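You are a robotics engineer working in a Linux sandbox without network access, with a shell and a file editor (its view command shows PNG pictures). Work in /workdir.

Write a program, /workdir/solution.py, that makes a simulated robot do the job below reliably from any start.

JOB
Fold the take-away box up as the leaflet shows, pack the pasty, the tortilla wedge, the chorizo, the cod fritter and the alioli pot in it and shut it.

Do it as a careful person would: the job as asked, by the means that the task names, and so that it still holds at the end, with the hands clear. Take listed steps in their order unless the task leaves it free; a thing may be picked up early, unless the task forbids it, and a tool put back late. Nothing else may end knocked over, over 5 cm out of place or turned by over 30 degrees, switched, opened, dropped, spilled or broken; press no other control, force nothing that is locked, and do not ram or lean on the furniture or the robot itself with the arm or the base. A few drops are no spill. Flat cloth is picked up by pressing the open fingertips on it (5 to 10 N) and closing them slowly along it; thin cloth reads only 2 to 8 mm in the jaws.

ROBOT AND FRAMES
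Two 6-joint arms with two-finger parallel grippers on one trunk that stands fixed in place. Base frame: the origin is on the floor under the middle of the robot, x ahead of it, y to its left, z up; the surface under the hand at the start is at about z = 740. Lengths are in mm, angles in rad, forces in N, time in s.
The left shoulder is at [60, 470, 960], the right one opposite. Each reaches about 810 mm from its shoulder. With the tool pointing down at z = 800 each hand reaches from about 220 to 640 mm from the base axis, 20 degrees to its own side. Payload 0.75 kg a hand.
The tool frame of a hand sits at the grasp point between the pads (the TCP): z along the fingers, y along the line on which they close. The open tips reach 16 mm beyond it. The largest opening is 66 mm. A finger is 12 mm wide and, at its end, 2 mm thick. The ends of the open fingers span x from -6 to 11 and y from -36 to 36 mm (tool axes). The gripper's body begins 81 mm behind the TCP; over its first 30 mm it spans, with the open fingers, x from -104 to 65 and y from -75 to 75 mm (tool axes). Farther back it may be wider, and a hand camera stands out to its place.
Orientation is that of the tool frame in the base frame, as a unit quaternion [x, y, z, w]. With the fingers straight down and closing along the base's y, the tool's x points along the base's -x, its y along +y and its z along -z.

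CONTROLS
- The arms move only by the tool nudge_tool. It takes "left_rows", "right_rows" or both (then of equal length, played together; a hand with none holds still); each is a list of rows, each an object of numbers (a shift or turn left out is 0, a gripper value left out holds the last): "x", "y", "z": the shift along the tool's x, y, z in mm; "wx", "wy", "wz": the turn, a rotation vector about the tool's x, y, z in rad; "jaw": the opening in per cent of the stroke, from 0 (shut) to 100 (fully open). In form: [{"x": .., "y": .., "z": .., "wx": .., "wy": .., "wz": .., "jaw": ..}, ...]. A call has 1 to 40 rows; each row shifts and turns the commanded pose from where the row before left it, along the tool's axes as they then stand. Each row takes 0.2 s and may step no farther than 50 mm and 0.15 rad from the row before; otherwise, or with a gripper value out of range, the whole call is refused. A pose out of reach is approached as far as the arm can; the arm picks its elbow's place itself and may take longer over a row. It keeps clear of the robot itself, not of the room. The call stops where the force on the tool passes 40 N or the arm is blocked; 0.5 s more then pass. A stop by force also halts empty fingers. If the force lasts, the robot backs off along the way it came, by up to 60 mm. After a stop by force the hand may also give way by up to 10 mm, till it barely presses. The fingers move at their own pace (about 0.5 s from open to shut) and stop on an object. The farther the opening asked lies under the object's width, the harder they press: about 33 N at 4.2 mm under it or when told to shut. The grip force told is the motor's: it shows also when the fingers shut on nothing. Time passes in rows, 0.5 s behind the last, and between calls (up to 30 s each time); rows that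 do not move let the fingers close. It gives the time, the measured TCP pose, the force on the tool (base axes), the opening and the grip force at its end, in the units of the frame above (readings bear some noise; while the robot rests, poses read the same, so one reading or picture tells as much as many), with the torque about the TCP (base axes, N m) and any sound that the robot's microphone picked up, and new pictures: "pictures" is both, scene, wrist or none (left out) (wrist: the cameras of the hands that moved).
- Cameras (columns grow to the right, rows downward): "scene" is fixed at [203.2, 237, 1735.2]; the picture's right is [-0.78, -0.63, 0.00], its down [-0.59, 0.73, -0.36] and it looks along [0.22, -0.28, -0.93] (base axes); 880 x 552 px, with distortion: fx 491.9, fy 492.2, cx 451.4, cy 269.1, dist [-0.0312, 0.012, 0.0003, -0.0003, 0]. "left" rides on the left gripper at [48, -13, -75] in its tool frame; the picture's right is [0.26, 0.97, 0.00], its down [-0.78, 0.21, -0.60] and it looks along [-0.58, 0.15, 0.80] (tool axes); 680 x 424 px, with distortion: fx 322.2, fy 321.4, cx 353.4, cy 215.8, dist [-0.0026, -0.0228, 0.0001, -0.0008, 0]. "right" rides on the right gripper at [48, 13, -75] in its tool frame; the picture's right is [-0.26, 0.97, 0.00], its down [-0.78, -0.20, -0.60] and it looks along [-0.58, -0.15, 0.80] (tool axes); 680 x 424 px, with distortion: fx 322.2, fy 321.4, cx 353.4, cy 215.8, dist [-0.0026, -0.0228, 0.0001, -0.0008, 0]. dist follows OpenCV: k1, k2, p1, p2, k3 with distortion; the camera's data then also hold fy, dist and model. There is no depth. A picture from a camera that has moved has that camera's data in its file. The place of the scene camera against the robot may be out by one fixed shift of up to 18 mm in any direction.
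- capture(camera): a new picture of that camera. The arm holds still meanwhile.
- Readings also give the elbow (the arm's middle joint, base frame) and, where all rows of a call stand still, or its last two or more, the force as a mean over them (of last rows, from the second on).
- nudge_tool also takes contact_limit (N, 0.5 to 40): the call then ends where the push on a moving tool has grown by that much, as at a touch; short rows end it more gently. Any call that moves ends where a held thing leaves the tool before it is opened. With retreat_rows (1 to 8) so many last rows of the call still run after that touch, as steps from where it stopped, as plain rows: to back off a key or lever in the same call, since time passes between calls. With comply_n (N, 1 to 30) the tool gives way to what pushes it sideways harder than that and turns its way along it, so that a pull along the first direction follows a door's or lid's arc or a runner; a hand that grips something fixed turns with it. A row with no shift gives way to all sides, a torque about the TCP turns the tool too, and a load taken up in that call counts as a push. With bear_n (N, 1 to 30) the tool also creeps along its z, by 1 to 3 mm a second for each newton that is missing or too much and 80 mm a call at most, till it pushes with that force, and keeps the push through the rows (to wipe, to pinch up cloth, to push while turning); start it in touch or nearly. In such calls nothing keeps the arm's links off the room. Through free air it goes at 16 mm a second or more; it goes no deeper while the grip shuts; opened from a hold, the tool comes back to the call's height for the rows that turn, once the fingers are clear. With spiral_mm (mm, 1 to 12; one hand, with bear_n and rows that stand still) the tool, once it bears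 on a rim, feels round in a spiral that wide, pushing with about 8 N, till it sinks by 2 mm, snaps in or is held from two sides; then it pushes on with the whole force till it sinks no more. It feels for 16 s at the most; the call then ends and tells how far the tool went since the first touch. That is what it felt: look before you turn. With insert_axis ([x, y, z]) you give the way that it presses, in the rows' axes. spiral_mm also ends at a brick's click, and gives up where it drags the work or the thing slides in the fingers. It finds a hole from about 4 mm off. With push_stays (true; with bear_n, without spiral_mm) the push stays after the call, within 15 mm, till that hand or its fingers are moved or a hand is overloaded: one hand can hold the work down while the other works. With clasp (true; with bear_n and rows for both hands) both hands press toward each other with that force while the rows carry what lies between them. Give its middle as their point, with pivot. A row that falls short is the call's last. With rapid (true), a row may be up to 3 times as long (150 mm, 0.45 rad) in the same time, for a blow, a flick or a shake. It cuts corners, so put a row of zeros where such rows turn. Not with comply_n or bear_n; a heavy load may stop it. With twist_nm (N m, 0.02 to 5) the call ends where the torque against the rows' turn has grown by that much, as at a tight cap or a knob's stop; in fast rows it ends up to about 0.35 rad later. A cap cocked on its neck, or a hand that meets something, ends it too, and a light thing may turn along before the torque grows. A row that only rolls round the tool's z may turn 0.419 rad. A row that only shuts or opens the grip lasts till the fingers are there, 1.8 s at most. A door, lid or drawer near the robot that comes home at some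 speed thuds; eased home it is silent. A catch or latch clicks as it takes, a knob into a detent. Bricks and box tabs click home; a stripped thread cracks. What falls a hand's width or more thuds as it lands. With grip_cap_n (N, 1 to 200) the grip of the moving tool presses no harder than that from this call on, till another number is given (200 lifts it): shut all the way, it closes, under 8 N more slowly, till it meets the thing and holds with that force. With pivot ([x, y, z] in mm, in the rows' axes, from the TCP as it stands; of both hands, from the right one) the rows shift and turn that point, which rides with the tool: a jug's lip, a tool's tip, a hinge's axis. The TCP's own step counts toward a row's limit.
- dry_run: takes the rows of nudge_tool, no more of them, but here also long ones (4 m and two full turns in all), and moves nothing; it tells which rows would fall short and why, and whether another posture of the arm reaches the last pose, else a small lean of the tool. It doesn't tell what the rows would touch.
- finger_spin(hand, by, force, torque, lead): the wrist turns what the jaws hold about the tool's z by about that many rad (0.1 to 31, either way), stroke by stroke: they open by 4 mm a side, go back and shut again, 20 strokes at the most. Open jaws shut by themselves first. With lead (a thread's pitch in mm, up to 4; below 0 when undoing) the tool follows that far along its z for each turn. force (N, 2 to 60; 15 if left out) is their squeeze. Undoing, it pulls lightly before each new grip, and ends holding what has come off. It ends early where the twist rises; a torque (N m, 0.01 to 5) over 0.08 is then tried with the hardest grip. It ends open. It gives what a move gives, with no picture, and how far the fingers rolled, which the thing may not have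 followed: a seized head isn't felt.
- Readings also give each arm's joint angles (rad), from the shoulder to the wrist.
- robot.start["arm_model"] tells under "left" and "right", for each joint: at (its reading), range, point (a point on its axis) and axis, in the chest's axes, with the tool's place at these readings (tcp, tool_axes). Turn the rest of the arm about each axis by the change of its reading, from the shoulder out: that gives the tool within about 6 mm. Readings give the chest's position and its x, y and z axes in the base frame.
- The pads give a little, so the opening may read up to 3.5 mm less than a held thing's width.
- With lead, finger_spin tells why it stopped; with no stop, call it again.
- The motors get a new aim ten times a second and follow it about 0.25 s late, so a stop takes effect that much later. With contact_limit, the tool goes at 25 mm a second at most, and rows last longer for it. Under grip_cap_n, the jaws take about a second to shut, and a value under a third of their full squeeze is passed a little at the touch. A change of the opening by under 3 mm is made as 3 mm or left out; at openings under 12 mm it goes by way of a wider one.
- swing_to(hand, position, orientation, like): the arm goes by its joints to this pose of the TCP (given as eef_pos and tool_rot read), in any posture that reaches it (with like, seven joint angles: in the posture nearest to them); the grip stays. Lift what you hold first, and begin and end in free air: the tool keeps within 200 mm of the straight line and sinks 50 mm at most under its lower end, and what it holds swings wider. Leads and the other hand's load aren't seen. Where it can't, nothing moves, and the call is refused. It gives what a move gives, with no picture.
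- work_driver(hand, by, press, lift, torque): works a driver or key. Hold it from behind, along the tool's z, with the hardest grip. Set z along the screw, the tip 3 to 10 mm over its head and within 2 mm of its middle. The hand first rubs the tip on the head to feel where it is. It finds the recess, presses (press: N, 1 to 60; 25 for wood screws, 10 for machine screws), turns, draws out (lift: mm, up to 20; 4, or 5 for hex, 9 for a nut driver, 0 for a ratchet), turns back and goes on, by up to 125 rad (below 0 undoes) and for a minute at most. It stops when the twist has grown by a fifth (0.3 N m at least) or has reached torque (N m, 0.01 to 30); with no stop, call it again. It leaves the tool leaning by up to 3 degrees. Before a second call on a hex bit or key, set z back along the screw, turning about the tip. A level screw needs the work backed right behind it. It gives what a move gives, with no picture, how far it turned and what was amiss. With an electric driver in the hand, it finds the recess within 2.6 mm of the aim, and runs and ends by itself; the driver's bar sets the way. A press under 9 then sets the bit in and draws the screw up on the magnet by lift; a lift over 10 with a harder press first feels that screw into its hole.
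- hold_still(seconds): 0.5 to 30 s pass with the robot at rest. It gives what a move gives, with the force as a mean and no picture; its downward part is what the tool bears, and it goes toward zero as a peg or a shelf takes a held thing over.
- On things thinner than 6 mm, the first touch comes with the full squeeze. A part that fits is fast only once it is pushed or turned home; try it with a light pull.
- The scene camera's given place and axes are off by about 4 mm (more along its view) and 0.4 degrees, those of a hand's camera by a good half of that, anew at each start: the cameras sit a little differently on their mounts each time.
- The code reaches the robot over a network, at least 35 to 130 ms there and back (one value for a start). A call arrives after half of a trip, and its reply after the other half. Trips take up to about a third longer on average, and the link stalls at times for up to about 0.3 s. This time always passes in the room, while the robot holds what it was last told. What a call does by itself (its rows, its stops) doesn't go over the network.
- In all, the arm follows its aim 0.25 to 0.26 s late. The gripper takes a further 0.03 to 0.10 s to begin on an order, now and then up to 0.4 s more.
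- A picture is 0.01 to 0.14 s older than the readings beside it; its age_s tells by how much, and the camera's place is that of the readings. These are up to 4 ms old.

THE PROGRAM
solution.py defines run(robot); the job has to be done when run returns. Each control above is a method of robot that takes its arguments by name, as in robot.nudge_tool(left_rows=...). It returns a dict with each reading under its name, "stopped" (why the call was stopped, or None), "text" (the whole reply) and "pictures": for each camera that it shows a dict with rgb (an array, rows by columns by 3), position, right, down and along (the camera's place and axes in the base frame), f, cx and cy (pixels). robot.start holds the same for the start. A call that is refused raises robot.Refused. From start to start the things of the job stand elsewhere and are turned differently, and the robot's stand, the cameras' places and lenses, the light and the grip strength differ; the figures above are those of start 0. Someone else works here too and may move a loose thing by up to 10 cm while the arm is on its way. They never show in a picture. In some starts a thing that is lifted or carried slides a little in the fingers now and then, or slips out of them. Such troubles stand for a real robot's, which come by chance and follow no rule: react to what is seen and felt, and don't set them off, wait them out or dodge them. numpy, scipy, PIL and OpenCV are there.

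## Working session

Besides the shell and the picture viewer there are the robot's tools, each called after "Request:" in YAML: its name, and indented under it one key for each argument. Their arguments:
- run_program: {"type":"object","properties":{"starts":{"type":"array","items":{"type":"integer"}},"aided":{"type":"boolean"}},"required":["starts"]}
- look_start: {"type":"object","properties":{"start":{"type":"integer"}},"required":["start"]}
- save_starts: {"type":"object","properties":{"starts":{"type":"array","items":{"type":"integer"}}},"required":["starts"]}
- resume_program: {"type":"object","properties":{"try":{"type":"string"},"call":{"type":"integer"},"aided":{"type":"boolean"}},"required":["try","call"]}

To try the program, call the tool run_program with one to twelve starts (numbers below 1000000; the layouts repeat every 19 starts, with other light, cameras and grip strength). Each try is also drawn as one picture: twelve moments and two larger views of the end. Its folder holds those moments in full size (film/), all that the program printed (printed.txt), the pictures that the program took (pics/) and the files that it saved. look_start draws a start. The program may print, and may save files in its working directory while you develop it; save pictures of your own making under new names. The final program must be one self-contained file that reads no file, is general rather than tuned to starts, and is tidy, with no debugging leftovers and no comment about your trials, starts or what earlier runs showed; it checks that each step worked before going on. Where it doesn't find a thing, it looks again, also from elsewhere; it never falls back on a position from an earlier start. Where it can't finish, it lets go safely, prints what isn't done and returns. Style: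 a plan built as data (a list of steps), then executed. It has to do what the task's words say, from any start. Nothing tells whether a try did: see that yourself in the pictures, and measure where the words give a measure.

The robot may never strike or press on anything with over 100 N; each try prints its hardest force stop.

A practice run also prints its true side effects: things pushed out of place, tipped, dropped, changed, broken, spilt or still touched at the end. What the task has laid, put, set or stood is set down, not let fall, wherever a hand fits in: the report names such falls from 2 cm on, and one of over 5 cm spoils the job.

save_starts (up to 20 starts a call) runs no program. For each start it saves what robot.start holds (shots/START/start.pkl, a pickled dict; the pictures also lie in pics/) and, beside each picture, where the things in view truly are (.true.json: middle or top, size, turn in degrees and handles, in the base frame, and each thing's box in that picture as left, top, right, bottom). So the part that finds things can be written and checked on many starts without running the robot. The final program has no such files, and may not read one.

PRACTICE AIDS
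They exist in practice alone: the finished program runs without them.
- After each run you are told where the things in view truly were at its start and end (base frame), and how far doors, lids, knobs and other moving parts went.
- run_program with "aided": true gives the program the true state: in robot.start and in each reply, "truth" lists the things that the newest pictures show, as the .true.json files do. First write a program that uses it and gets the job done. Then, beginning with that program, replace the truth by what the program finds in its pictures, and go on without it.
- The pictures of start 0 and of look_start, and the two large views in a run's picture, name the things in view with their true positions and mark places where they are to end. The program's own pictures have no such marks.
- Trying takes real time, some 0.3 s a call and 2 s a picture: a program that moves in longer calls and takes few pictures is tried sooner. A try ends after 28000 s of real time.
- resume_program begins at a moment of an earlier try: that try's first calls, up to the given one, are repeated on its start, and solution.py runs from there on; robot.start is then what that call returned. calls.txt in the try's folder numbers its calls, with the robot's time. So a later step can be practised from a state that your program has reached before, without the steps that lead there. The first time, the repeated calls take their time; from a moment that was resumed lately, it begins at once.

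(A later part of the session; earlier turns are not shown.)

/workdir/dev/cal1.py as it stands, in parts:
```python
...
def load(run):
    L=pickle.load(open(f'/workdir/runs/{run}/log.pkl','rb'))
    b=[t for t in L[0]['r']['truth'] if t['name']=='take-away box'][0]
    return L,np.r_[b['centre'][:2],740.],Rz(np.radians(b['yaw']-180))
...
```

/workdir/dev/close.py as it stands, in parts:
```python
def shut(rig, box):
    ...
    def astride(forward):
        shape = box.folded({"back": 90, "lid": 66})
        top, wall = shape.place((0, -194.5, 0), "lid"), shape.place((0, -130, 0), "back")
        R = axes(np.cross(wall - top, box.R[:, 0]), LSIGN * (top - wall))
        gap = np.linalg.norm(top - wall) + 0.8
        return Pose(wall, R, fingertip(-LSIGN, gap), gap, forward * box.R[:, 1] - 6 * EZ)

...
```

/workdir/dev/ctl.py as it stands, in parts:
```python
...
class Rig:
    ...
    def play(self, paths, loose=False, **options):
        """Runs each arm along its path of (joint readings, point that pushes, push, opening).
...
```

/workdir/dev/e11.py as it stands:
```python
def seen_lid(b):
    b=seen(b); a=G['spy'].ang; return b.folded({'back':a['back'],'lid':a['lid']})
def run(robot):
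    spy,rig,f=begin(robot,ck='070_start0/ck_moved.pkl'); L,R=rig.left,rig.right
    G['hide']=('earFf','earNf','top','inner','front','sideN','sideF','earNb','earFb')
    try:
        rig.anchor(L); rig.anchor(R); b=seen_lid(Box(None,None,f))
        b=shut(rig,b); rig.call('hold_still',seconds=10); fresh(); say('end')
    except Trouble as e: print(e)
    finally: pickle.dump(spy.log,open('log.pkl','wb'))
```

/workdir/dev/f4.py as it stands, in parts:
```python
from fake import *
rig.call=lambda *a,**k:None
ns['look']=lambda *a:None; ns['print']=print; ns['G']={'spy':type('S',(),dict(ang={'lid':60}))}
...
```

```bash
cd /workdir/dev; sed -i 's/R = axes(np.cross(wall - top, box.R\[:, 0\]), LSIGN \* (top - wall))/R = axes(np.cross(top - wall, box.R[:, 0]), LSIGN * (top - wall))/' close.py; ../build.sh arm.py ctl.py box.py fold.py lid.py close.py; python3 f4.py | tail -4; ../build.sh arm.py ctl.py box.py fold.py lid.py close.py dbg.py e11.py
```

```text
nip left jump 0.13 table 94 stand 48 reach 257 q4 0.79 lim 0.40 xmax 328 rows 88
ease 0.5
flap left jump 0.36 table 70 stand 61 reach 437 q4 0.33 lim 0.38 xmax 408 rows 78
carry right jump 0.05 table 62 stand 125 reach 544 q4 0.67 lim 0.26 xmax 432 rows 5.00
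  File "/workdir/dev/f4.py", line 13, in <module>
    check('shut',shut,rig,b)
    ~~~~~^^^^^^^^^^^^^^^^^^^
  File "/workdir/dev/fake.py", line 26, in check
    try: r=f(*a,**k)
           ~^^^^^^^^
  File "<string>", line 901, in shut
  File "<string>", line 380, in picture
AttributeError: type object 'R' has no attribute 'capture'
```

```bash
cd /workdir
sed -i 's/^rig.call=lambda \*a,\*\*k:None/rig.call=rig.picture=lambda *a,**k:None/' dev/f4.py; cd dev; ../build.sh arm.py ctl.py box.py fold.py lid.py close.py; python3 f4.py | tail -2; ../build.sh arm.py ctl.py box.py fold.py lid.py close.py dbg.py e11.py
```

```text
shut right jump 0.19 table 43 stand 125 reach 576 q4 0.60 lim 0.46 xmax 450 rows 115
shut left jump 0.15 table 34 stand 139 reach 466 q4 0.57 lim 0.56 xmax 448 rows 143
```

Request:
resume_program:
  try: "070_start0"
  call: 209
  aided: true

```text
start 0: the program ran to its end; ended at 638 s after 34 calls; force stops 0; side effects: none; picture: runs/076_start0/film.png
truly, at the start (base frame, mm): take-away box middle [458.0, 229.0, 741.0], turned 180.0 degrees; pasty middle [328.0, -305.0, 754.0], turned -86.0 degrees; take-away box inside top [458.0, 227.0, 743.0], turned 180.0 degrees; tortilla wedge middle [390.0, -305.0, 757.0], turned -90.0 degrees; chorizo middle [452.0, -305.0, 756.0], turned -96.0 degrees; cod fritter middle [510.0, -305.0, 758.0], turned -82.0 degrees; alioli pot middle [572.0, -305.0, 759.0], turned -90.0 degrees; black order tray middle [450.0, -305.0, 746.0], turned -90.0 degrees; take-away box right back ear middle [338.0, 104.0, 741.0], turned to 0.0 degrees (shut 90.0, open 0.0); take-away box right lid wing middle [347.0, -20.0, 741.0], turned to 0.0 degrees (shut 90.0, open 0.0); take-away box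 lid flap middle [458.0, -133.0, 741.0], turned to 0.0 degrees (shut 90.0, open 0.0); take-away box back wall middle [458.0, 103.0, 741.0], turned to -0.0 degrees (shut 90.0, open 0.0); take-away box lid middle [458.0, -17.0, 741.0], turned to 0.0 degrees (shut 90.0, open 0.0); take-away box right side middle [338.0, 229.0, 741.0], turned to 0.0 degrees (shut 90.0, open 0.0); take-away box left lid wing middle [569.0, -21.0, 741.0], turned to 0.0 degrees (shut 90.0, open 0.0); take-away box left back ear middle [578.0, 104.0, 741.0], turned to 0.0 degrees (shut 90.0, open 0.0)
truly, at the end (base frame, mm): take-away box middle [375.0, 12.0, 741.0], turned -2.0 degrees; pasty middle [328.0, -305.0, 754.0], turned -86.0 degrees; take-away box inside top [375.0, 14.0, 743.0], turned -2.0 degrees; tortilla wedge middle [390.0, -305.0, 757.0], turned -90.0 degrees; chorizo middle [452.0, -305.0, 756.0], turned -96.0 degrees; cod fritter middle [510.0, -305.0, 758.0], turned -82.0 degrees; alioli pot middle [572.0, -305.0, 759.0], turned -90.0 degrees; take-away box wall top middle [370.0, -86.0, 790.0], turned to 83.6 degrees (shut 90.0, open 0.0); take-away box back wall middle [379.0, 114.0, 766.0], turned to 88.3 degrees (shut 90.0, open 0.0); take-away box lid flap middle [371.0, -78.0, 773.0], turned to 89.1 degrees (shut 90.0, open 0.0); take-away box inner wall middle [371.0, -83.0, 767.0], turned to 95.5 degrees (shut 90.0, open 0.0); take-away box front wall middle [370.0, -90.0, 766.0], turned to 89.4 degrees (shut 90.0, open 0.0); take-away box lid middle [375.0, 18.0, 791.0], turned to 90.6 degrees (shut 90.0, open 0.0); take-away box right lid wing middle [467.0, 11.0, 772.0], turned to 89.2 degrees (shut 90.0, open 0.0); take-away box left lid wing middle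 [285.0, 19.0, 773.0], turned to 96.1 degrees (shut 90.0, open 0.0); take-away box right side middle [471.0, 8.0, 766.0], turned to 89.0 degrees (shut 90.0, open 0.0)
truly, parts that move: take-away box right back ear turns from 90 (shut) to 0 (open) degrees: 0 at the start, 0 to 90 on the way, 89.5 at the end; take-away box right lid wing turns from 90 (shut) to 0 (open) degrees: 0 at the start, 0 to 89.2 on the way, 89.2 at the end; take-away box lid flap turns from 90 (shut) to 0 (open) degrees: 0 at the start, 0 to 105.9 on the way, 89.1 at the end; take-away box back wall turns from 90 (shut) to 0 (open) degrees: -0 at the start, -0 to 90.5 on the way, 88.3 at the end; take-away box lid turns from 90 (shut) to 0 (open) degrees: 0 at the start, 0 to 90.7 on the way, 90.6 at the end; take-away box right side turns from 90 (shut) to 0 (open) degrees: 0 at the start, 0 to 89 on the way, 89 at the end; take-away box left lid wing turns from 90 (shut) to 0 (open) degrees: 0 at the start, 0 to 96.6 on the way, 96.1 at the end; take-away box left back ear turns from 90 (shut) to 0 (open) degrees: 0 at the start, 0 to 90 on the way, 89.5 at the end
ack=34 lid=38 wingF=97 | gap 29.7 F [ 1  2 -6] gf 0 err [-1 -1  0]
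(45, 42, 80, 14, 2, 0, 3) #220 box [375, 24, 741] y-2 t0 wingN=89 back=41 lid=47 wingF=96 | gap 65.8 F [-6  4  5] gf 0 err [-2  1 -2]
(68, 42, 45, 30, 3, 0, 5) #221 box [376, 24, 741] y-2 t0 wingN=89 back=62 lid=49 wingF=96 | gap 65.5 F [-2  4 -5] gf 0 err [ 0  5 -5]
(91, 33, 45, 32, 5, 0, 4) #222 box [375, 24, 741] y-2 t0 wingN=89 back=83 lid=49 wingF=96 | gap 65.8 F [-5  4  4] gf 0 err [-1  3 -5]
(91, 40, 45, 37, 6, 0, 3) #223 box [375, 24, 741] y-2 t0 wingN=89 back=87 lid=49 wingF=96 | gap 65.8 F [-1  2 -4] gf 0 err [-1  2 -4]
(91, 52, 45, 45, 6, 0, 2) #224 box [375, 24, 741] y-2 t0 wingN=89 flap=76 back=90 lid=53 wingF=96 | gap 65.8 F [-1  2 -3] gf 0 err [-1  2 -2]
(91, 66, 45, 54, 6, 0, 1) #225 box [375, 24, 741] y-2 t0 wingN=89 flap=76 back=90 lid=69 wingF=96 | gap 65.8 F [ 0  2 -2] gf 0 err [-1  2 -3]
astride #226 box [375, 24, 741] y-2 t0 wingN=89 flap=76 back=90 lid=68 wingF=96 | gap 58.0 F [ 2 -2  5] gf 1 err [-1  2 -3]
(66, 76, 0, 10, 0, 0) #230 box [375, 24, 741] y-2 t0 wingN=89 flap=76 back=90 lid=69 wingF=96 | gap 63.3 F [ 8 13 -1] gf 0 err [-1 -1  1]
(70, 76, 0, 4, 1, 0) #231 box [375, 24, 741] y-2 t0 wingN=89 flap=76 back=90 lid=70 wingF=96 | gap 60.5 F [ 8 10 -1] gf 0 err [-1 -1  0]
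(72, 110, 0, 0, 2, 5) #232 box [375, 25, 742] y-2 t0 wingN=89 flap=104 back=86 lid=78 wingF=96 | gap 43.1 F [ 8  7 -3] gf 1 err [-1  0  0]
(78, 110, 0, 0, 2, 5) #233 box [375, 24, 742] y-3 t0 wingN=89 flap=106 back=86 lid=83 wingF=96 | gap 43.1 F [ 2 -1  4] gf 1 err [-2  1  0]
(81.5, 106, 0, 0, 2, 5) #234 box [375, 24, 742] y-3 t0 wingN=89 flap=106 back=87 lid=86 wingF=96 | gap 43.1 F [ 0 -1  3] gf 1 err [-2  1 -1]
open #236 box [374, 9, 741] y-3 t0 wingN=89 flap=91 back=87 lid=85 | gap 66.1 F [-6 -8  1] gf 0 err [-2  1  0]
(85, 4) #237 box [373, 9, 741] y-3 t0 wingN=89 flap=90 back=88 lid=89 | gap 66.1 F [1 1 5] gf 0 err [-3 -1 -4]
(90, 4) #238 box [373, 9, 741] y-3 t0 wingN=89 flap=89 back=88 lid=91 | gap 66.1 F [-2 -2 19] gf 0 err [-3  0  5]
(90, 14) #239 box [374, 9, 741] y-3 t0 wingN=89 flap=89 back=88 lid=91 | gap 66.1 F [-2 -1 28] gf 0 err [-3  0  5]
off #240 box [374, 9, 741] y-3 t0 wingN=89 flap=89 back=88 lid=91 wingF=96 | gap 57.7 F [ 6 -3 -4] gf 0 err [0 0 0]
off #241 box [375, 12, 741] y-2 t0 wingN=89 flap=89 back=88 lid=91 | gap 66.1 F [ 1  2 -5] gf 0 err [1 1 2]
end #243 box [375, 12, 741] y-2 t0 wingN=89 flap=89 back=88 lid=91 wingF=96 | gap 57.7 F [ 5 -2 -3] gf 0 err [-1  1  1]
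```

View /workdir/runs/076_start0/film.png

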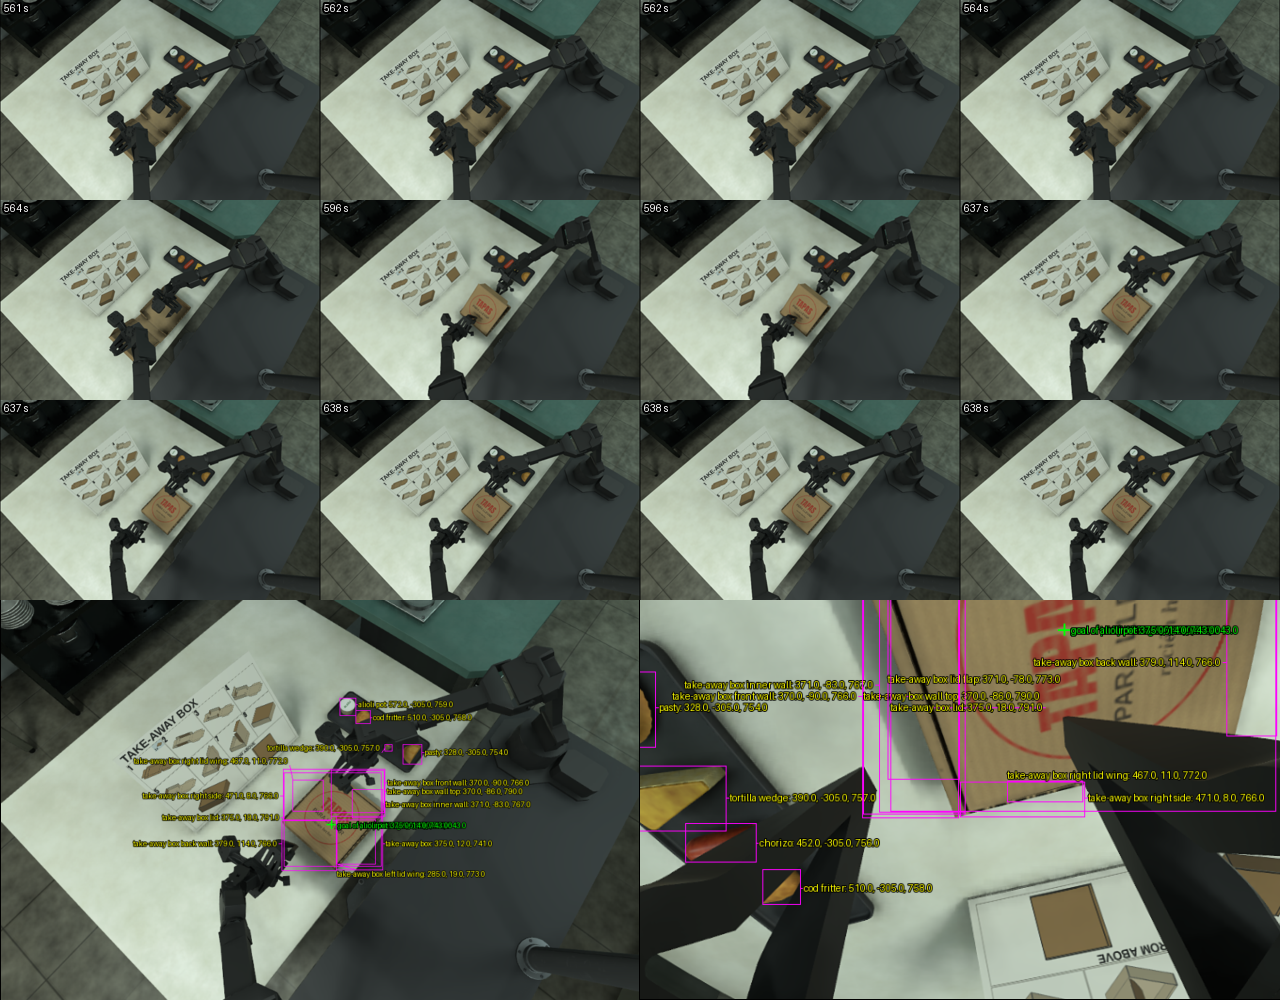

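```bash
cd /workdir; grep -c SOUND runs/076_start0/printed.txt; head -8 runs/076_start0/printed.txt; ls runs/076_start0 runs/076_start0/pics runs/076_start0/film
```

```text
0
stop #214 box [375, 25, 741] y-2 t0 wingN=89 flap=76 lid=21 wingF=97 | gap 0.0 F [-5 -5  3] gf 24 err [-1  0  1]
under #217 box [375, 25, 741] y-2 t0 wingN=89 flap=76 back=18 lid=21 wingF=97 | gap 29.7 F [ 7  1 -8] gf 0 err [ 0  1 -1]
(17.5, 21.4, 175, 10, 0, 0, 0) #218 box [375, 25, 741] y-2 t0 wingN=89 flap=76 back=18 lid=21 wingF=97 | gap 29.7 F [ 6  2 -7] gf 0 err [2 1 0]
(33, 38, 150, 10, 1, 0, 1) #219 box [375, 24, 742] y-2 t0 wingN=89 flap=76 back=34 lid=38 wingF=97 | gap 29.7 F [ 1  2 -6] gf 0 err [-1 -1  0]
(45, 42, 80, 14, 2, 0, 3) #220 box [375, 24, 741] y-2 t0 wingN=89 back=41 lid=47 wingF=96 | gap 65.8 F [-6  4  5] gf 0 err [-2  1 -2]
(68, 42, 45, 30, 3, 0, 5) #221 box [376, 24, 741] y-2 t0 wingN=89 back=62 lid=49 wingF=96 | gap 65.5 F [-2  4 -5] gf 0 err [ 0  5 -5]
(91, 33, 45, 32, 5, 0, 4) #222 box [375, 24, 741] y-2 t0 wingN=89 back=83 lid=49 wingF=96 | gap 65.8 F [-5  4  4] gf 0 err [-1  3 -5]
(91, 40, 45, 37, 6, 0, 3) #223 box [375, 24, 741] y-2 t0 wingN=89 back=87 lid=49 wingF=96 | gap 65.8 F [-1  2 -4] gf 0 err [-1  2 -4]
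runs/076_start0:
calls.txt
film
film.png
log.pkl
pics
printed.txt
solution.py

runs/076_start0/film:
00_561s.png
01_562s.png
02_562s.png
03_564s.png
04_564s.png
05_596s.png
06_596s.png
07_637s.png
08_637s.png
09_638s.png
10_638s.png
11_638s.png

runs/076_start0/pics:
263_scene.json
263_scene.png
266_scene.json
266_scene.png
290_right.json
290_right.png
299_scene.json
299_scene.png
```

```bash
cd /workdir; cat dev/cal1.py dev/cal3.py dev/e_cal.py; cat rect.py mont.py; ls -la --time-style=full-iso runs | tail -12 | cut -c30-
```

```text
import sys; sys.path.insert(0,'/workdir')
from kin import *
import cv2
from rect import proj, plane_view
from scipy.optimize import least_squares
from scipy.ndimage import map_coordinates
HALF=[(0,203),(37,203),(38,206),(70,206),(71,203),(91,203),(93,150),(97,149.5),(97,102),(99,102),(99,158),(133,158),(143,138),(143,100),(144.5,100),(144.5,-100),(143,-100),(143,-134),(133,-154),(99,-154),(99,-102),(96.5,-102),(96.5,-149.5),(92,-154),(105,-160.5),(116,-171),(132,-198),(132,-321),(94,-336),(94,-342.5),(89,-342.5),(76,-382.5),(0,-382.5)]
def outline(half=HALF,step=6):
    P=[];N=[];I=[]
    for sx in (1,-1):
        for k,(a,b) in enumerate(zip(half[:-1],half[1:])):
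            a=np.array(a,float);b=np.array(b,float);L=np.linalg.norm(b-a)
            if L<15 or (abs(a[0]-98)<2.1 and abs(b[0]-98)<2.1): continue
            d=(b-a)/L; n=np.array([-d[1],d[0]])
            for t in np.arange(3,L-2,step):
                p=a+d*t; P.append([p[0]*sx,p[1],0]); N.append([n[0]*sx,n[1],0]); I.append(k)
    return np.array(P),np.array(N),np.array(I)
def camof(p):
    R=np.stack([p['right'],p['down'],p['along']],1); u,s,v=np.linalg.svd(R); return np.array(p['position'],float),u@v
def withpose(p,c,R):
    q=dict(p); q.update(position=c,right=R[:,0],down=R[:,1],along=R[:,2]); return q
def fit(p,Bc,BR,half=HALF,T=3.0):
    P0,N0,I=outline(half); P=P0@BR.T+Bc; N=N0@BR.T
    c,R=camof(p); img=p['rgb'].astype(np.float32); H,W=img.shape[:2]
    blue=cv2.GaussianBlur(img[...,2],(0,0),0.7); sm=cv2.GaussianBlur(img,(0,0),1.2); chroma=(sm[...,0]-sm[...,2])/(sm.sum(2)+1); lum=sm.mean(2)
    top=np.percentile(lum,95)
    for rng,sc in ((45,10),(30,6),(15,3),(8,1.5),(4,0.7),(3,0.4)):
        q=withpose(p,c,R); face=((c-P)*N).sum(1)>0; Q=P+EZ*np.where(face,0,T)[:,None]
        uv=proj(q,Q); tg=proj(q,Q+np.cross(EZ,N))-uv; n=np.stack([tg[:,1],-tg[:,0]],1); n/=np.linalg.norm(n,axis=1)[:,None]; n*=np.sign(((proj(q,Q+N)-uv)*n).sum(1))[:,None]
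        d=(Q-c)@R; ok=(d[:,2]>20)&(np.hypot(d[:,0],d[:,1])<1.4*d[:,2])
        s=np.arange(-rng,rng+.01,0.5); S=uv[:,None]+n[:,None]*s[None,:,None]
        def at(im,o): X=S+n[:,None]*o; return map_coordinates(im,[X[...,1],X[...,0]],order=1,cval=np.nan)
        g=at(blue,.7)-at(blue,-.7); good=(at(chroma,-5)-at(chroma,4)>0.06)&(at(lum,-5)>0.3*top)&(at(lum,4)>0.45*top)
        g=np.where(good&np.isfinite(g),g,0); gg=g*(1-0.5*np.abs(s)/rng); k=np.clip(gg.argmax(1),1,len(s)-2); r=np.arange(len(k))
        a,b,e=g[r,k-1],g[r,k],g[r,k+1]; ok&=(b>0.06*top)&(a>0)&(e>0)
        off=s[k]+0.5*np.clip(0.5*(a-e)/np.minimum(a-2*b+e,-1e-6),-1,1); tgt=uv+n*off[:,None]
        if ok.sum()<25: return None
        f=lambda x:np.r_[((proj(withpose(p,c+x[:3],rot(x[3:]/200)@R),Q[ok])-tgt[ok])*n[ok]).sum(1)]
        o=least_squares(lambda x:np.r_[f(x),x*0.02*sc],np.zeros(6),loss='cauchy',f_scale=sc); x=o.x; res=f(x); c=c+x[:3]; R=rot(x[3:]/200)@R
    scale=np.abs(((proj(q,Q+N)-uv)*n).sum(1))
    J=o.jac[:-6]; cov=np.linalg.inv(J.T@J+1e-9*np.eye(6))
    return dict(c=c,R=R,res=res,mm=-res/scale[ok],seg=I[ok],face=face[ok],n=ok.sum(),cov=cov,Q=Q[ok],tgt=tgt[ok],nn=n[ok],P0=P0[ok],N0=N0[ok])
def load(run):
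    L=pickle.load(open(f'/workdir/runs/{run}/log.pkl','rb'))
    b=[t for t in L[0]['r']['truth'] if t['name']=='take-away box'][0]
    return L,np.r_[b['centre'][:2],740.],Rz(np.radians(b['yaw']-180))
if __name__=='__main__':
    out={}; segs={}; acc=0;wt=0
    for run in ['004_start0','004_start13','004_start16']:
        L,Bc,BR=load(run); out[run]=[]
        for e in L:
            if not e['tag'].startswith('cal'): continue
            h=e['tag'][4:]; p=e['r']['pictures'][h]; F=fit(p,Bc,BR)
            if F is None: continue
            c,R=camof(p); F.update(h=h,q=qread(h,e['r']),c0=c,R0=R,e={k:v for k,v in e['r'].items() if k!='pictures'},cmd=e['cmd'][h]); out[run].append(F)
            if run=='004_start0': print(h,F['n'],np.median(abs(F['res'])).round(2),(F['c']-c).round(1),np.degrees(rotvec(F['R']@R.T)).round(1),np.sqrt(np.diag(F['cov']))[:3].round(1))
            if np.median(abs(F['res']))<0.6 and F['n']>80:
                for k,v,f in zip(F['seg'],F['mm'],F['face']): segs.setdefault((k,f),[]).append(v)
                q=withpose(p,F['c'],F['R']); X,Y=BR[:,0],BR[:,1]
                im=plane_view(q,Bc+3*EZ+160*X+220*Y,-Y,-X,620,320,2.5).astype(float); w=(im.mean(2)>60)*1.0; w=cv2.erode(w,np.ones((3,3)))
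                u,v=np.meshgrid(np.arange(1550)/2.5,np.arange(800)/2.5); d=Bc+160*X+220*Y-u[...,None]*Y-v[...,None]*X-F['c']; dd=np.linalg.norm(d,axis=2)
                w*=((d@F['R'][:,2])>0.6*dd)*(200/dd)**4*(abs(d[...,2])/dd)**4
                acc=acc+im*w[...,None]; wt=wt+w
    for k in sorted({k for k,f in segs}): print(HALF[k],HALF[k+1],[(round(float(np.median(segs[(k,f)])),2),len(segs[(k,f)])) for f in (False,True) if (k,f) in segs])
    pickle.dump(out,open('cal1.pkl','wb'))
    im=(acc/(wt[...,None]+1e-9)).astype(np.uint8).copy()
    for sx in (1,-1): cv2.polylines(im,[np.array([[(220-y)*2.5*16,(160-sx*x)*2.5*16] for x,y in HALF],np.int32)],False,(255,0,0),1,cv2.LINE_AA,4) if sx==1 else 0
    cv2.imwrite('../view/a.png',im[...,::-1])
from cal1 import *
np.set_printoptions(precision=3,suppress=True,linewidth=170)
out=pickle.load(open('cal1.pkl','rb'))
src=open('tips.py').read(); exec(src[src.index('def pts'):src.index('D=[]')])
g=np.array([-0.586,8.9,0.354,0.21,0.401,2.943,0.096,-0.405]); res={}
M={'left':(np.array([47.649,-12.625,-74.239]),rot([-0.544,-0.418,1.264])),'right':(np.array([47.884,12.543,-75.002]),rot([-0.448,-0.582,1.76]))}
for run in out:
  L,Bc,BR=load(run); st=int(run.split('start')[1]); res[st]={}
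  for h in SH:
    Fs=[F for F in out[run] if F['h']==h and np.median(abs(F['res']))<0.6]
    ps=[e['r']['pictures'][h] for e in L if e['tag']=='cal '+h]; p=ps[0]; mc,mR=M[h]
    lum=cv2.GaussianBlur(np.median([a['rgb'].mean(2) for a in ps],0).astype(np.float32),(0,0),.7)
    cam=lambda x:withpose(p,mc+x[:3],rot(x[3:])@mR); x=np.zeros(6); P,T,O=pts(g,66); sig=np.array([2.5,2.5,2.5,.003,.003,.003])
    for rng in (16,8,3):
        q=cam(x); uv=proj(q,P); tg=proj(q,P+T*.1)-uv; n=np.c_[tg[:,1],-tg[:,0]]; n/=np.linalg.norm(n,axis=1)[:,None]; n*=np.sign(((uv-proj(q,O))*n).sum(1))[:,None]
        s=np.arange(-rng,rng+.01,.25); S=uv[:,None]+n[:,None]*s[None,:,None]
        at=lambda o:map_coordinates(lum,[(S+n[:,None]*o)[...,1],(S+n[:,None]*o)[...,0]],order=1)
        G=(at(.7)-at(-.7))*(at(-3)<55); ok=G.max(1)>12; tgt=uv+n*s[G.argmax(1)][:,None]
        tip=lambda x:(((proj(cam(x),P)-tgt)*n).sum(1))[ok]
        x=least_squares(lambda x:np.r_[tip(x),x/sig*.3],x,loss='soft_l1',f_scale=.5,x_scale=sig).x
    for F in Fs: F['qq']=ik(h,*pread(h,F['e']))
    def r(e):
        o=[]
        for F in Fs:
            Pp,R=fk(h,F['qq']+e[:6]); c=Pp+e[6:9]+R@(mc+e[9:12]); o.append(((proj(withpose(p,c,R@rot(e[12:])@mR),F['Q'][::4])-F['tgt'][::4])*F['nn'][::4]).sum(1)*.3)
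        return np.r_[np.concatenate(o),tip(e[9:])*2,e/SG]
    SG=np.r_[[.02,.01,.01,.04,.04,.04],[6,6,6],sig]
    e=least_squares(r,np.r_[np.zeros(9),x],x_scale=SG,loss='soft_l1').x; res[st][h]=e
    print(st,h,x,'\n',e,np.std(r(e)[:-100])/.3,np.std(tip(e[9:])))
pickle.dump(res,open('errs.pkl','wb'))
def run(robot):
    m=Mover(robot); D=np.radians
    b=[t for t in robot.start['truth'] if t['name']=='take-away box'][0]; c=np.array(b['centre']); 
    rng=np.random.default_rng(int(c[0]+c[1]))
    try:
      for h,n in (('left',26),('right',12)):
        m.swing(h,*m.cmd[h])
        k=0
        while k<n:
            tgt=c+[rng.uniform(-100,60),rng.uniform(-250,150) if h=='left' else rng.uniform(-380,-200),0]
            R=tool(rng.uniform(-3.14,3.14),D(rng.uniform(0,50)),D(90)+rng.uniform(-2.2,2.2))
            look=R@unit([-0.3,0.1*(1 if h=='left' else -1),0.95]); dist=rng.uniform(90,200)
            if look[2]>-0.6: continue
            p=tgt-look*dist/-look[2]; q=ik(h,p,R)
            if margin(q)<0.15 or q[2]<0.5 or abs(q[4])<0.35 or abs(q[3])>1.8: continue
            pts=[p+R@np.array(a) for a in ([-110,0,-80],[-110,0,-150],[0,75,-80],[0,-75,-80],[0,0,16])]
            if max(a[0]-0.5*(a[2]-740) for a in pts)>c[0]+110 or min(a[0] for a in pts)<230: continue
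            ok=True; p0,R0=m.cmd[h]; qp=ik(h,p0,R0)
            for t in np.linspace(0,1,30):
                qq=ik(h,p0+(p-p0)*t,R0@rot(rotvec(R0.T@R)*t))
                if margin(qq)<0.1 or abs(qq-qp).max()>0.3: ok=False;break
                qp=qq
            if not ok: continue
            m.go(h,[(p,R,66)],step=35,turn=0.14,pictures='wrist',tag=f'cal {h}'); k+=1
        if h=='left': m.go(h,[([330,420,1000],tool(0,0,D(90)))],pictures='both')
    finally: m.save()
import numpy as np, cv2, pickle, json
def proj(p,P):
    P=np.asarray(P,float); d=P-np.asarray(p['position'])
    x=d@np.asarray(p['right']); y=d@np.asarray(p['down']); z=d@np.asarray(p['along'])
    x=x/z;y=y/z;k1,k2,p1,p2,k3=p.get('dist',[0]*5); r2=x*x+y*y
    k=1+k1*r2+k2*r2*r2+k3*r2**3
    xd=x*k+2*p1*x*y+p2*(r2+2*x*x); yd=y*k+p1*(r2+2*y*y)+2*p2*x*y
    return np.stack([p['f']*xd+p['cx'],p.get('fy',p['f'])*yd+p['cy']],-1)
def plane_view(p,o,ex,ey,w,h,s):
    u,v=np.meshgrid(np.arange(int(w*s))/s,np.arange(int(h*s))/s)
    P=np.asarray(o)+u[...,None]*np.asarray(ex)+v[...,None]*np.asarray(ey)
    uv=proj(p,P).astype(np.float32)
    return cv2.remap(p['rgb'],uv[...,0],uv[...,1],cv2.INTER_CUBIC)
import sys
from PIL import Image, ImageDraw
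def mont(files,out,cols=2,scale=1.0,crop=None):
    ims=[Image.open(f).convert('RGB') if isinstance(f,str) else Image.fromarray(f) for f in files]
    if crop: ims=[i.crop(crop) for i in ims]
    ims=[i.resize((int(i.width*scale),int(i.height*scale)),Image.LANCZOS) for i in ims]
    w=max(i.width for i in ims); h=max(i.height for i in ims)
    W=Image.new('RGB',(w*cols,h*((len(ims)+cols-1)//cols)))
    for k,i in enumerate(ims):
        ImageDraw.Draw(i).text((3,3),files[k].split('/')[-1][:-4] if isinstance(files[k],str) else str(k),fill=(255,255,0))
        W.paste(i,((k%cols)*w,(k//cols)*h))
    W.save(out)
if __name__=='__main__':
    mont(sys.argv[3:],'/workdir/view/a.png',int(sys.argv[1]),float(sys.argv[2]))
6 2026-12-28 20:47:33.246976006 +0000 065_start0
6 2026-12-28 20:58:24.207003462 +0000 066_start0
6 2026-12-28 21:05:51.675022336 +0000 067_start0
6 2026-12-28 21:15:17.659046208 +0000 068_start0
6 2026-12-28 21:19:51.899057775 +0000 069_start0
6 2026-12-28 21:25:22.667071726 +0000 070_start0
6 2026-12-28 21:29:19.875081731 +0000 071_start0
6 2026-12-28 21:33:34.943092490 +0000 072_start0
6 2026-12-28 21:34:45.091095449 +0000 073_start0
6 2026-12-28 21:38:37.959105271 +0000 074_start0
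6 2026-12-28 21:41:05.355111487 +0000 075_start0
6 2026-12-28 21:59:54.263159103 +0000 076_start0
```

```bash
cd /workdir; python3 - <<'EOF'
import json,glob,pickle,numpy as np
for s in range(19):
    f=glob.glob(f'shots/{s}/pics/*scene.true.json')[0]; d=json.load(open(f)); 
    if isinstance(d,dict): d=d.get('things',d)
    t={x['name']:x for x in d}
    b=t.get('take-away box'); tr=t.get('black order tray'); st=pickle.load(open(f'shots/{s}/start.pkl','rb'))
    print(s,b and np.round(b['centre']).astype(int).tolist(),b and b['yaw'],tr and tr['centre'],'L',st['left_eef_pos'],'R',st['right_eef_pos'],np.round(st['pictures']['scene']['position']),[k for k in t if 'take-away' not in k and k not in('pasty','tortilla wedge','chorizo','cod fritter','alioli pot','black order tray')])
print(st['pictures']['scene'].keys(), [k for k in st])
EOF
python3 mont.py 3 0.6 shots/{1,2,3,5,7,11}/pics/*scene.png
```

```text
0 [458, 229, 741] 180.0 [450.0, -305.0, 746.0] L [284.6, 47.1, 1051.6] R [477.7, -366.3, 999.6] [ 203.  237. 1735.] []
1 [506, 265, 741] 179.0 [500.0, -255.0, 746.0] L [268.3, 106.6, 1075.5] R [394.3, -257.1, 994.6] [ -40. -314. 1457.] []
2 [539, 314, 741] 167.0 [500.0, -205.0, 746.0] L [266.9, 110.1, 1064.1] R [446.3, -307.4, 1020.6] [ 227.  288. 1755.] []
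3 [505, 277, 741] 177.0 [500.0, -255.0, 746.0] L [336.0, 106.9, 1014.8] R [317.7, -153.6, 1054.4] [ 226. -408. 1602.] []
4 [473, 336, 741] 178.0 [450.0, -205.0, 746.0] L [312.1, 165.4, 1042.0] R [334.4, -111.8, 1045.1] [ 261.   53. 1787.] []
5 [429, 267, 741] -179.0 [400.0, -255.0, 746.0] L [341.6, 86.8, 998.3] R [343.7, -236.7, 1029.7] [ 175.  200. 1755.] []
6 [506, 285, 741] 178.0 [500.0, -255.0, 746.0] L [283.7, 52.4, 1058.0] R [425.9, -271.7, 1016.5] [ 265.  -12. 1803.] []
7 [505, 225, 741] 166.0 [450.0, -305.0, 746.0] L [286.3, 32.6, 1047.1] R [359.6, -291.8, 1016.0] [ 221.  132. 1776.] []
8 [466, 279, 741] -174.0 [400.0, -255.0, 746.0] L [329.9, 124.6, 1022.1] R [336.5, -247.8, 1068.7] [ 288. -489. 1575.] []
9 [500, 295, 741] 180.0 [500.0, -205.0, 746.0] L [336.7, 105.3, 1036.5] R [368.9, -194.2, 996.7] [ 124.  718. 1431.] []
10 [499, 334, 741] 171.0 [450.0, -205.0, 746.0] L [281.7, 61.2, 1048.6] R [383.3, -260.4, 1073.8] [ 190.  -40. 1802.] ['burger press plunger']
11 [477, 214, 741] 169.0 [450.0, -305.0, 746.0] L [348.9, 48.5, 1005.1] R [408.6, -321.4, 1062.6] [ 219.  253. 1742.] []
12 [494, 290, 741] 179.0 [450.0, -255.0, 746.0] L [337.4, 104.1, 1005.7] R [419.7, -241.8, 967.6] [ 226.  308. 1741.] []
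13 [492, 364, 741] -175.0 [450.0, -155.0, 746.0] L [325.2, 136.6, 1032.2] R [278.9, -72.7, 1046.8] [ 141.  522. 2038.] []
14 [438, 315, 741] 177.0 [400.0, -205.0, 746.0] L [329.3, 127.5, 1033.6] R [320.6, -146.8, 1014.9] [ 347.  781. 1482.] []
15 [536, 232, 741] 171.0 [500.0, -305.0, 746.0] L [345.6, 67.6, 1036.4] R [467.9, -313.8, 988.1] [ 211.  223. 2084.] []
16 [419, 214, 741] 169.0 [400.0, -305.0, 746.0] L [348.7, 51.2, 1033.8] R [435.8, -373.3, 983.4] [  -2. -374. 1592.] []
17 [506, 209, 741] -179.0 [450.0, -305.0, 746.0] L [346.4, 63.2, 965.2] R [351.3, -226.1, 1056.4] [ 270.  252. 1720.] []
18 [491, 247, 741] -178.0 [450.0, -255.0, 746.0] L [343.6, 79.2, 1040.2] R [422.3, -310.2, 967.5] [ 150.  126. 2102.] []
dict_keys(['position', 'right', 'down', 'along', 'f', 'cx', 'cy', 'fy', 'dist', 'model', 'age_s', 'rgb']) ['stopped', 'text', 't', 'left_eef_pos', 'left_tool_rot', 'left_wrist_force', 'left_moment', 'left_finger_gap', 'left_gripper_force', 'left_joint angles', 'left_elbow', 'right_eef_pos', 'right_tool_rot', 'right_wrist_force', 'right_moment', 'right_finger_gap', 'right_gripper_force', 'right_joint angles', 'right_elbow', 'chest position', 'chest axes', 'pictures', 'arm_model']
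```

```bash
cd /workdir; python3 mont.py 3 0.62 shots/{1,3,8,9,13,14,15,16,18}/pics/*scene.png
```

```text
(no output)
```

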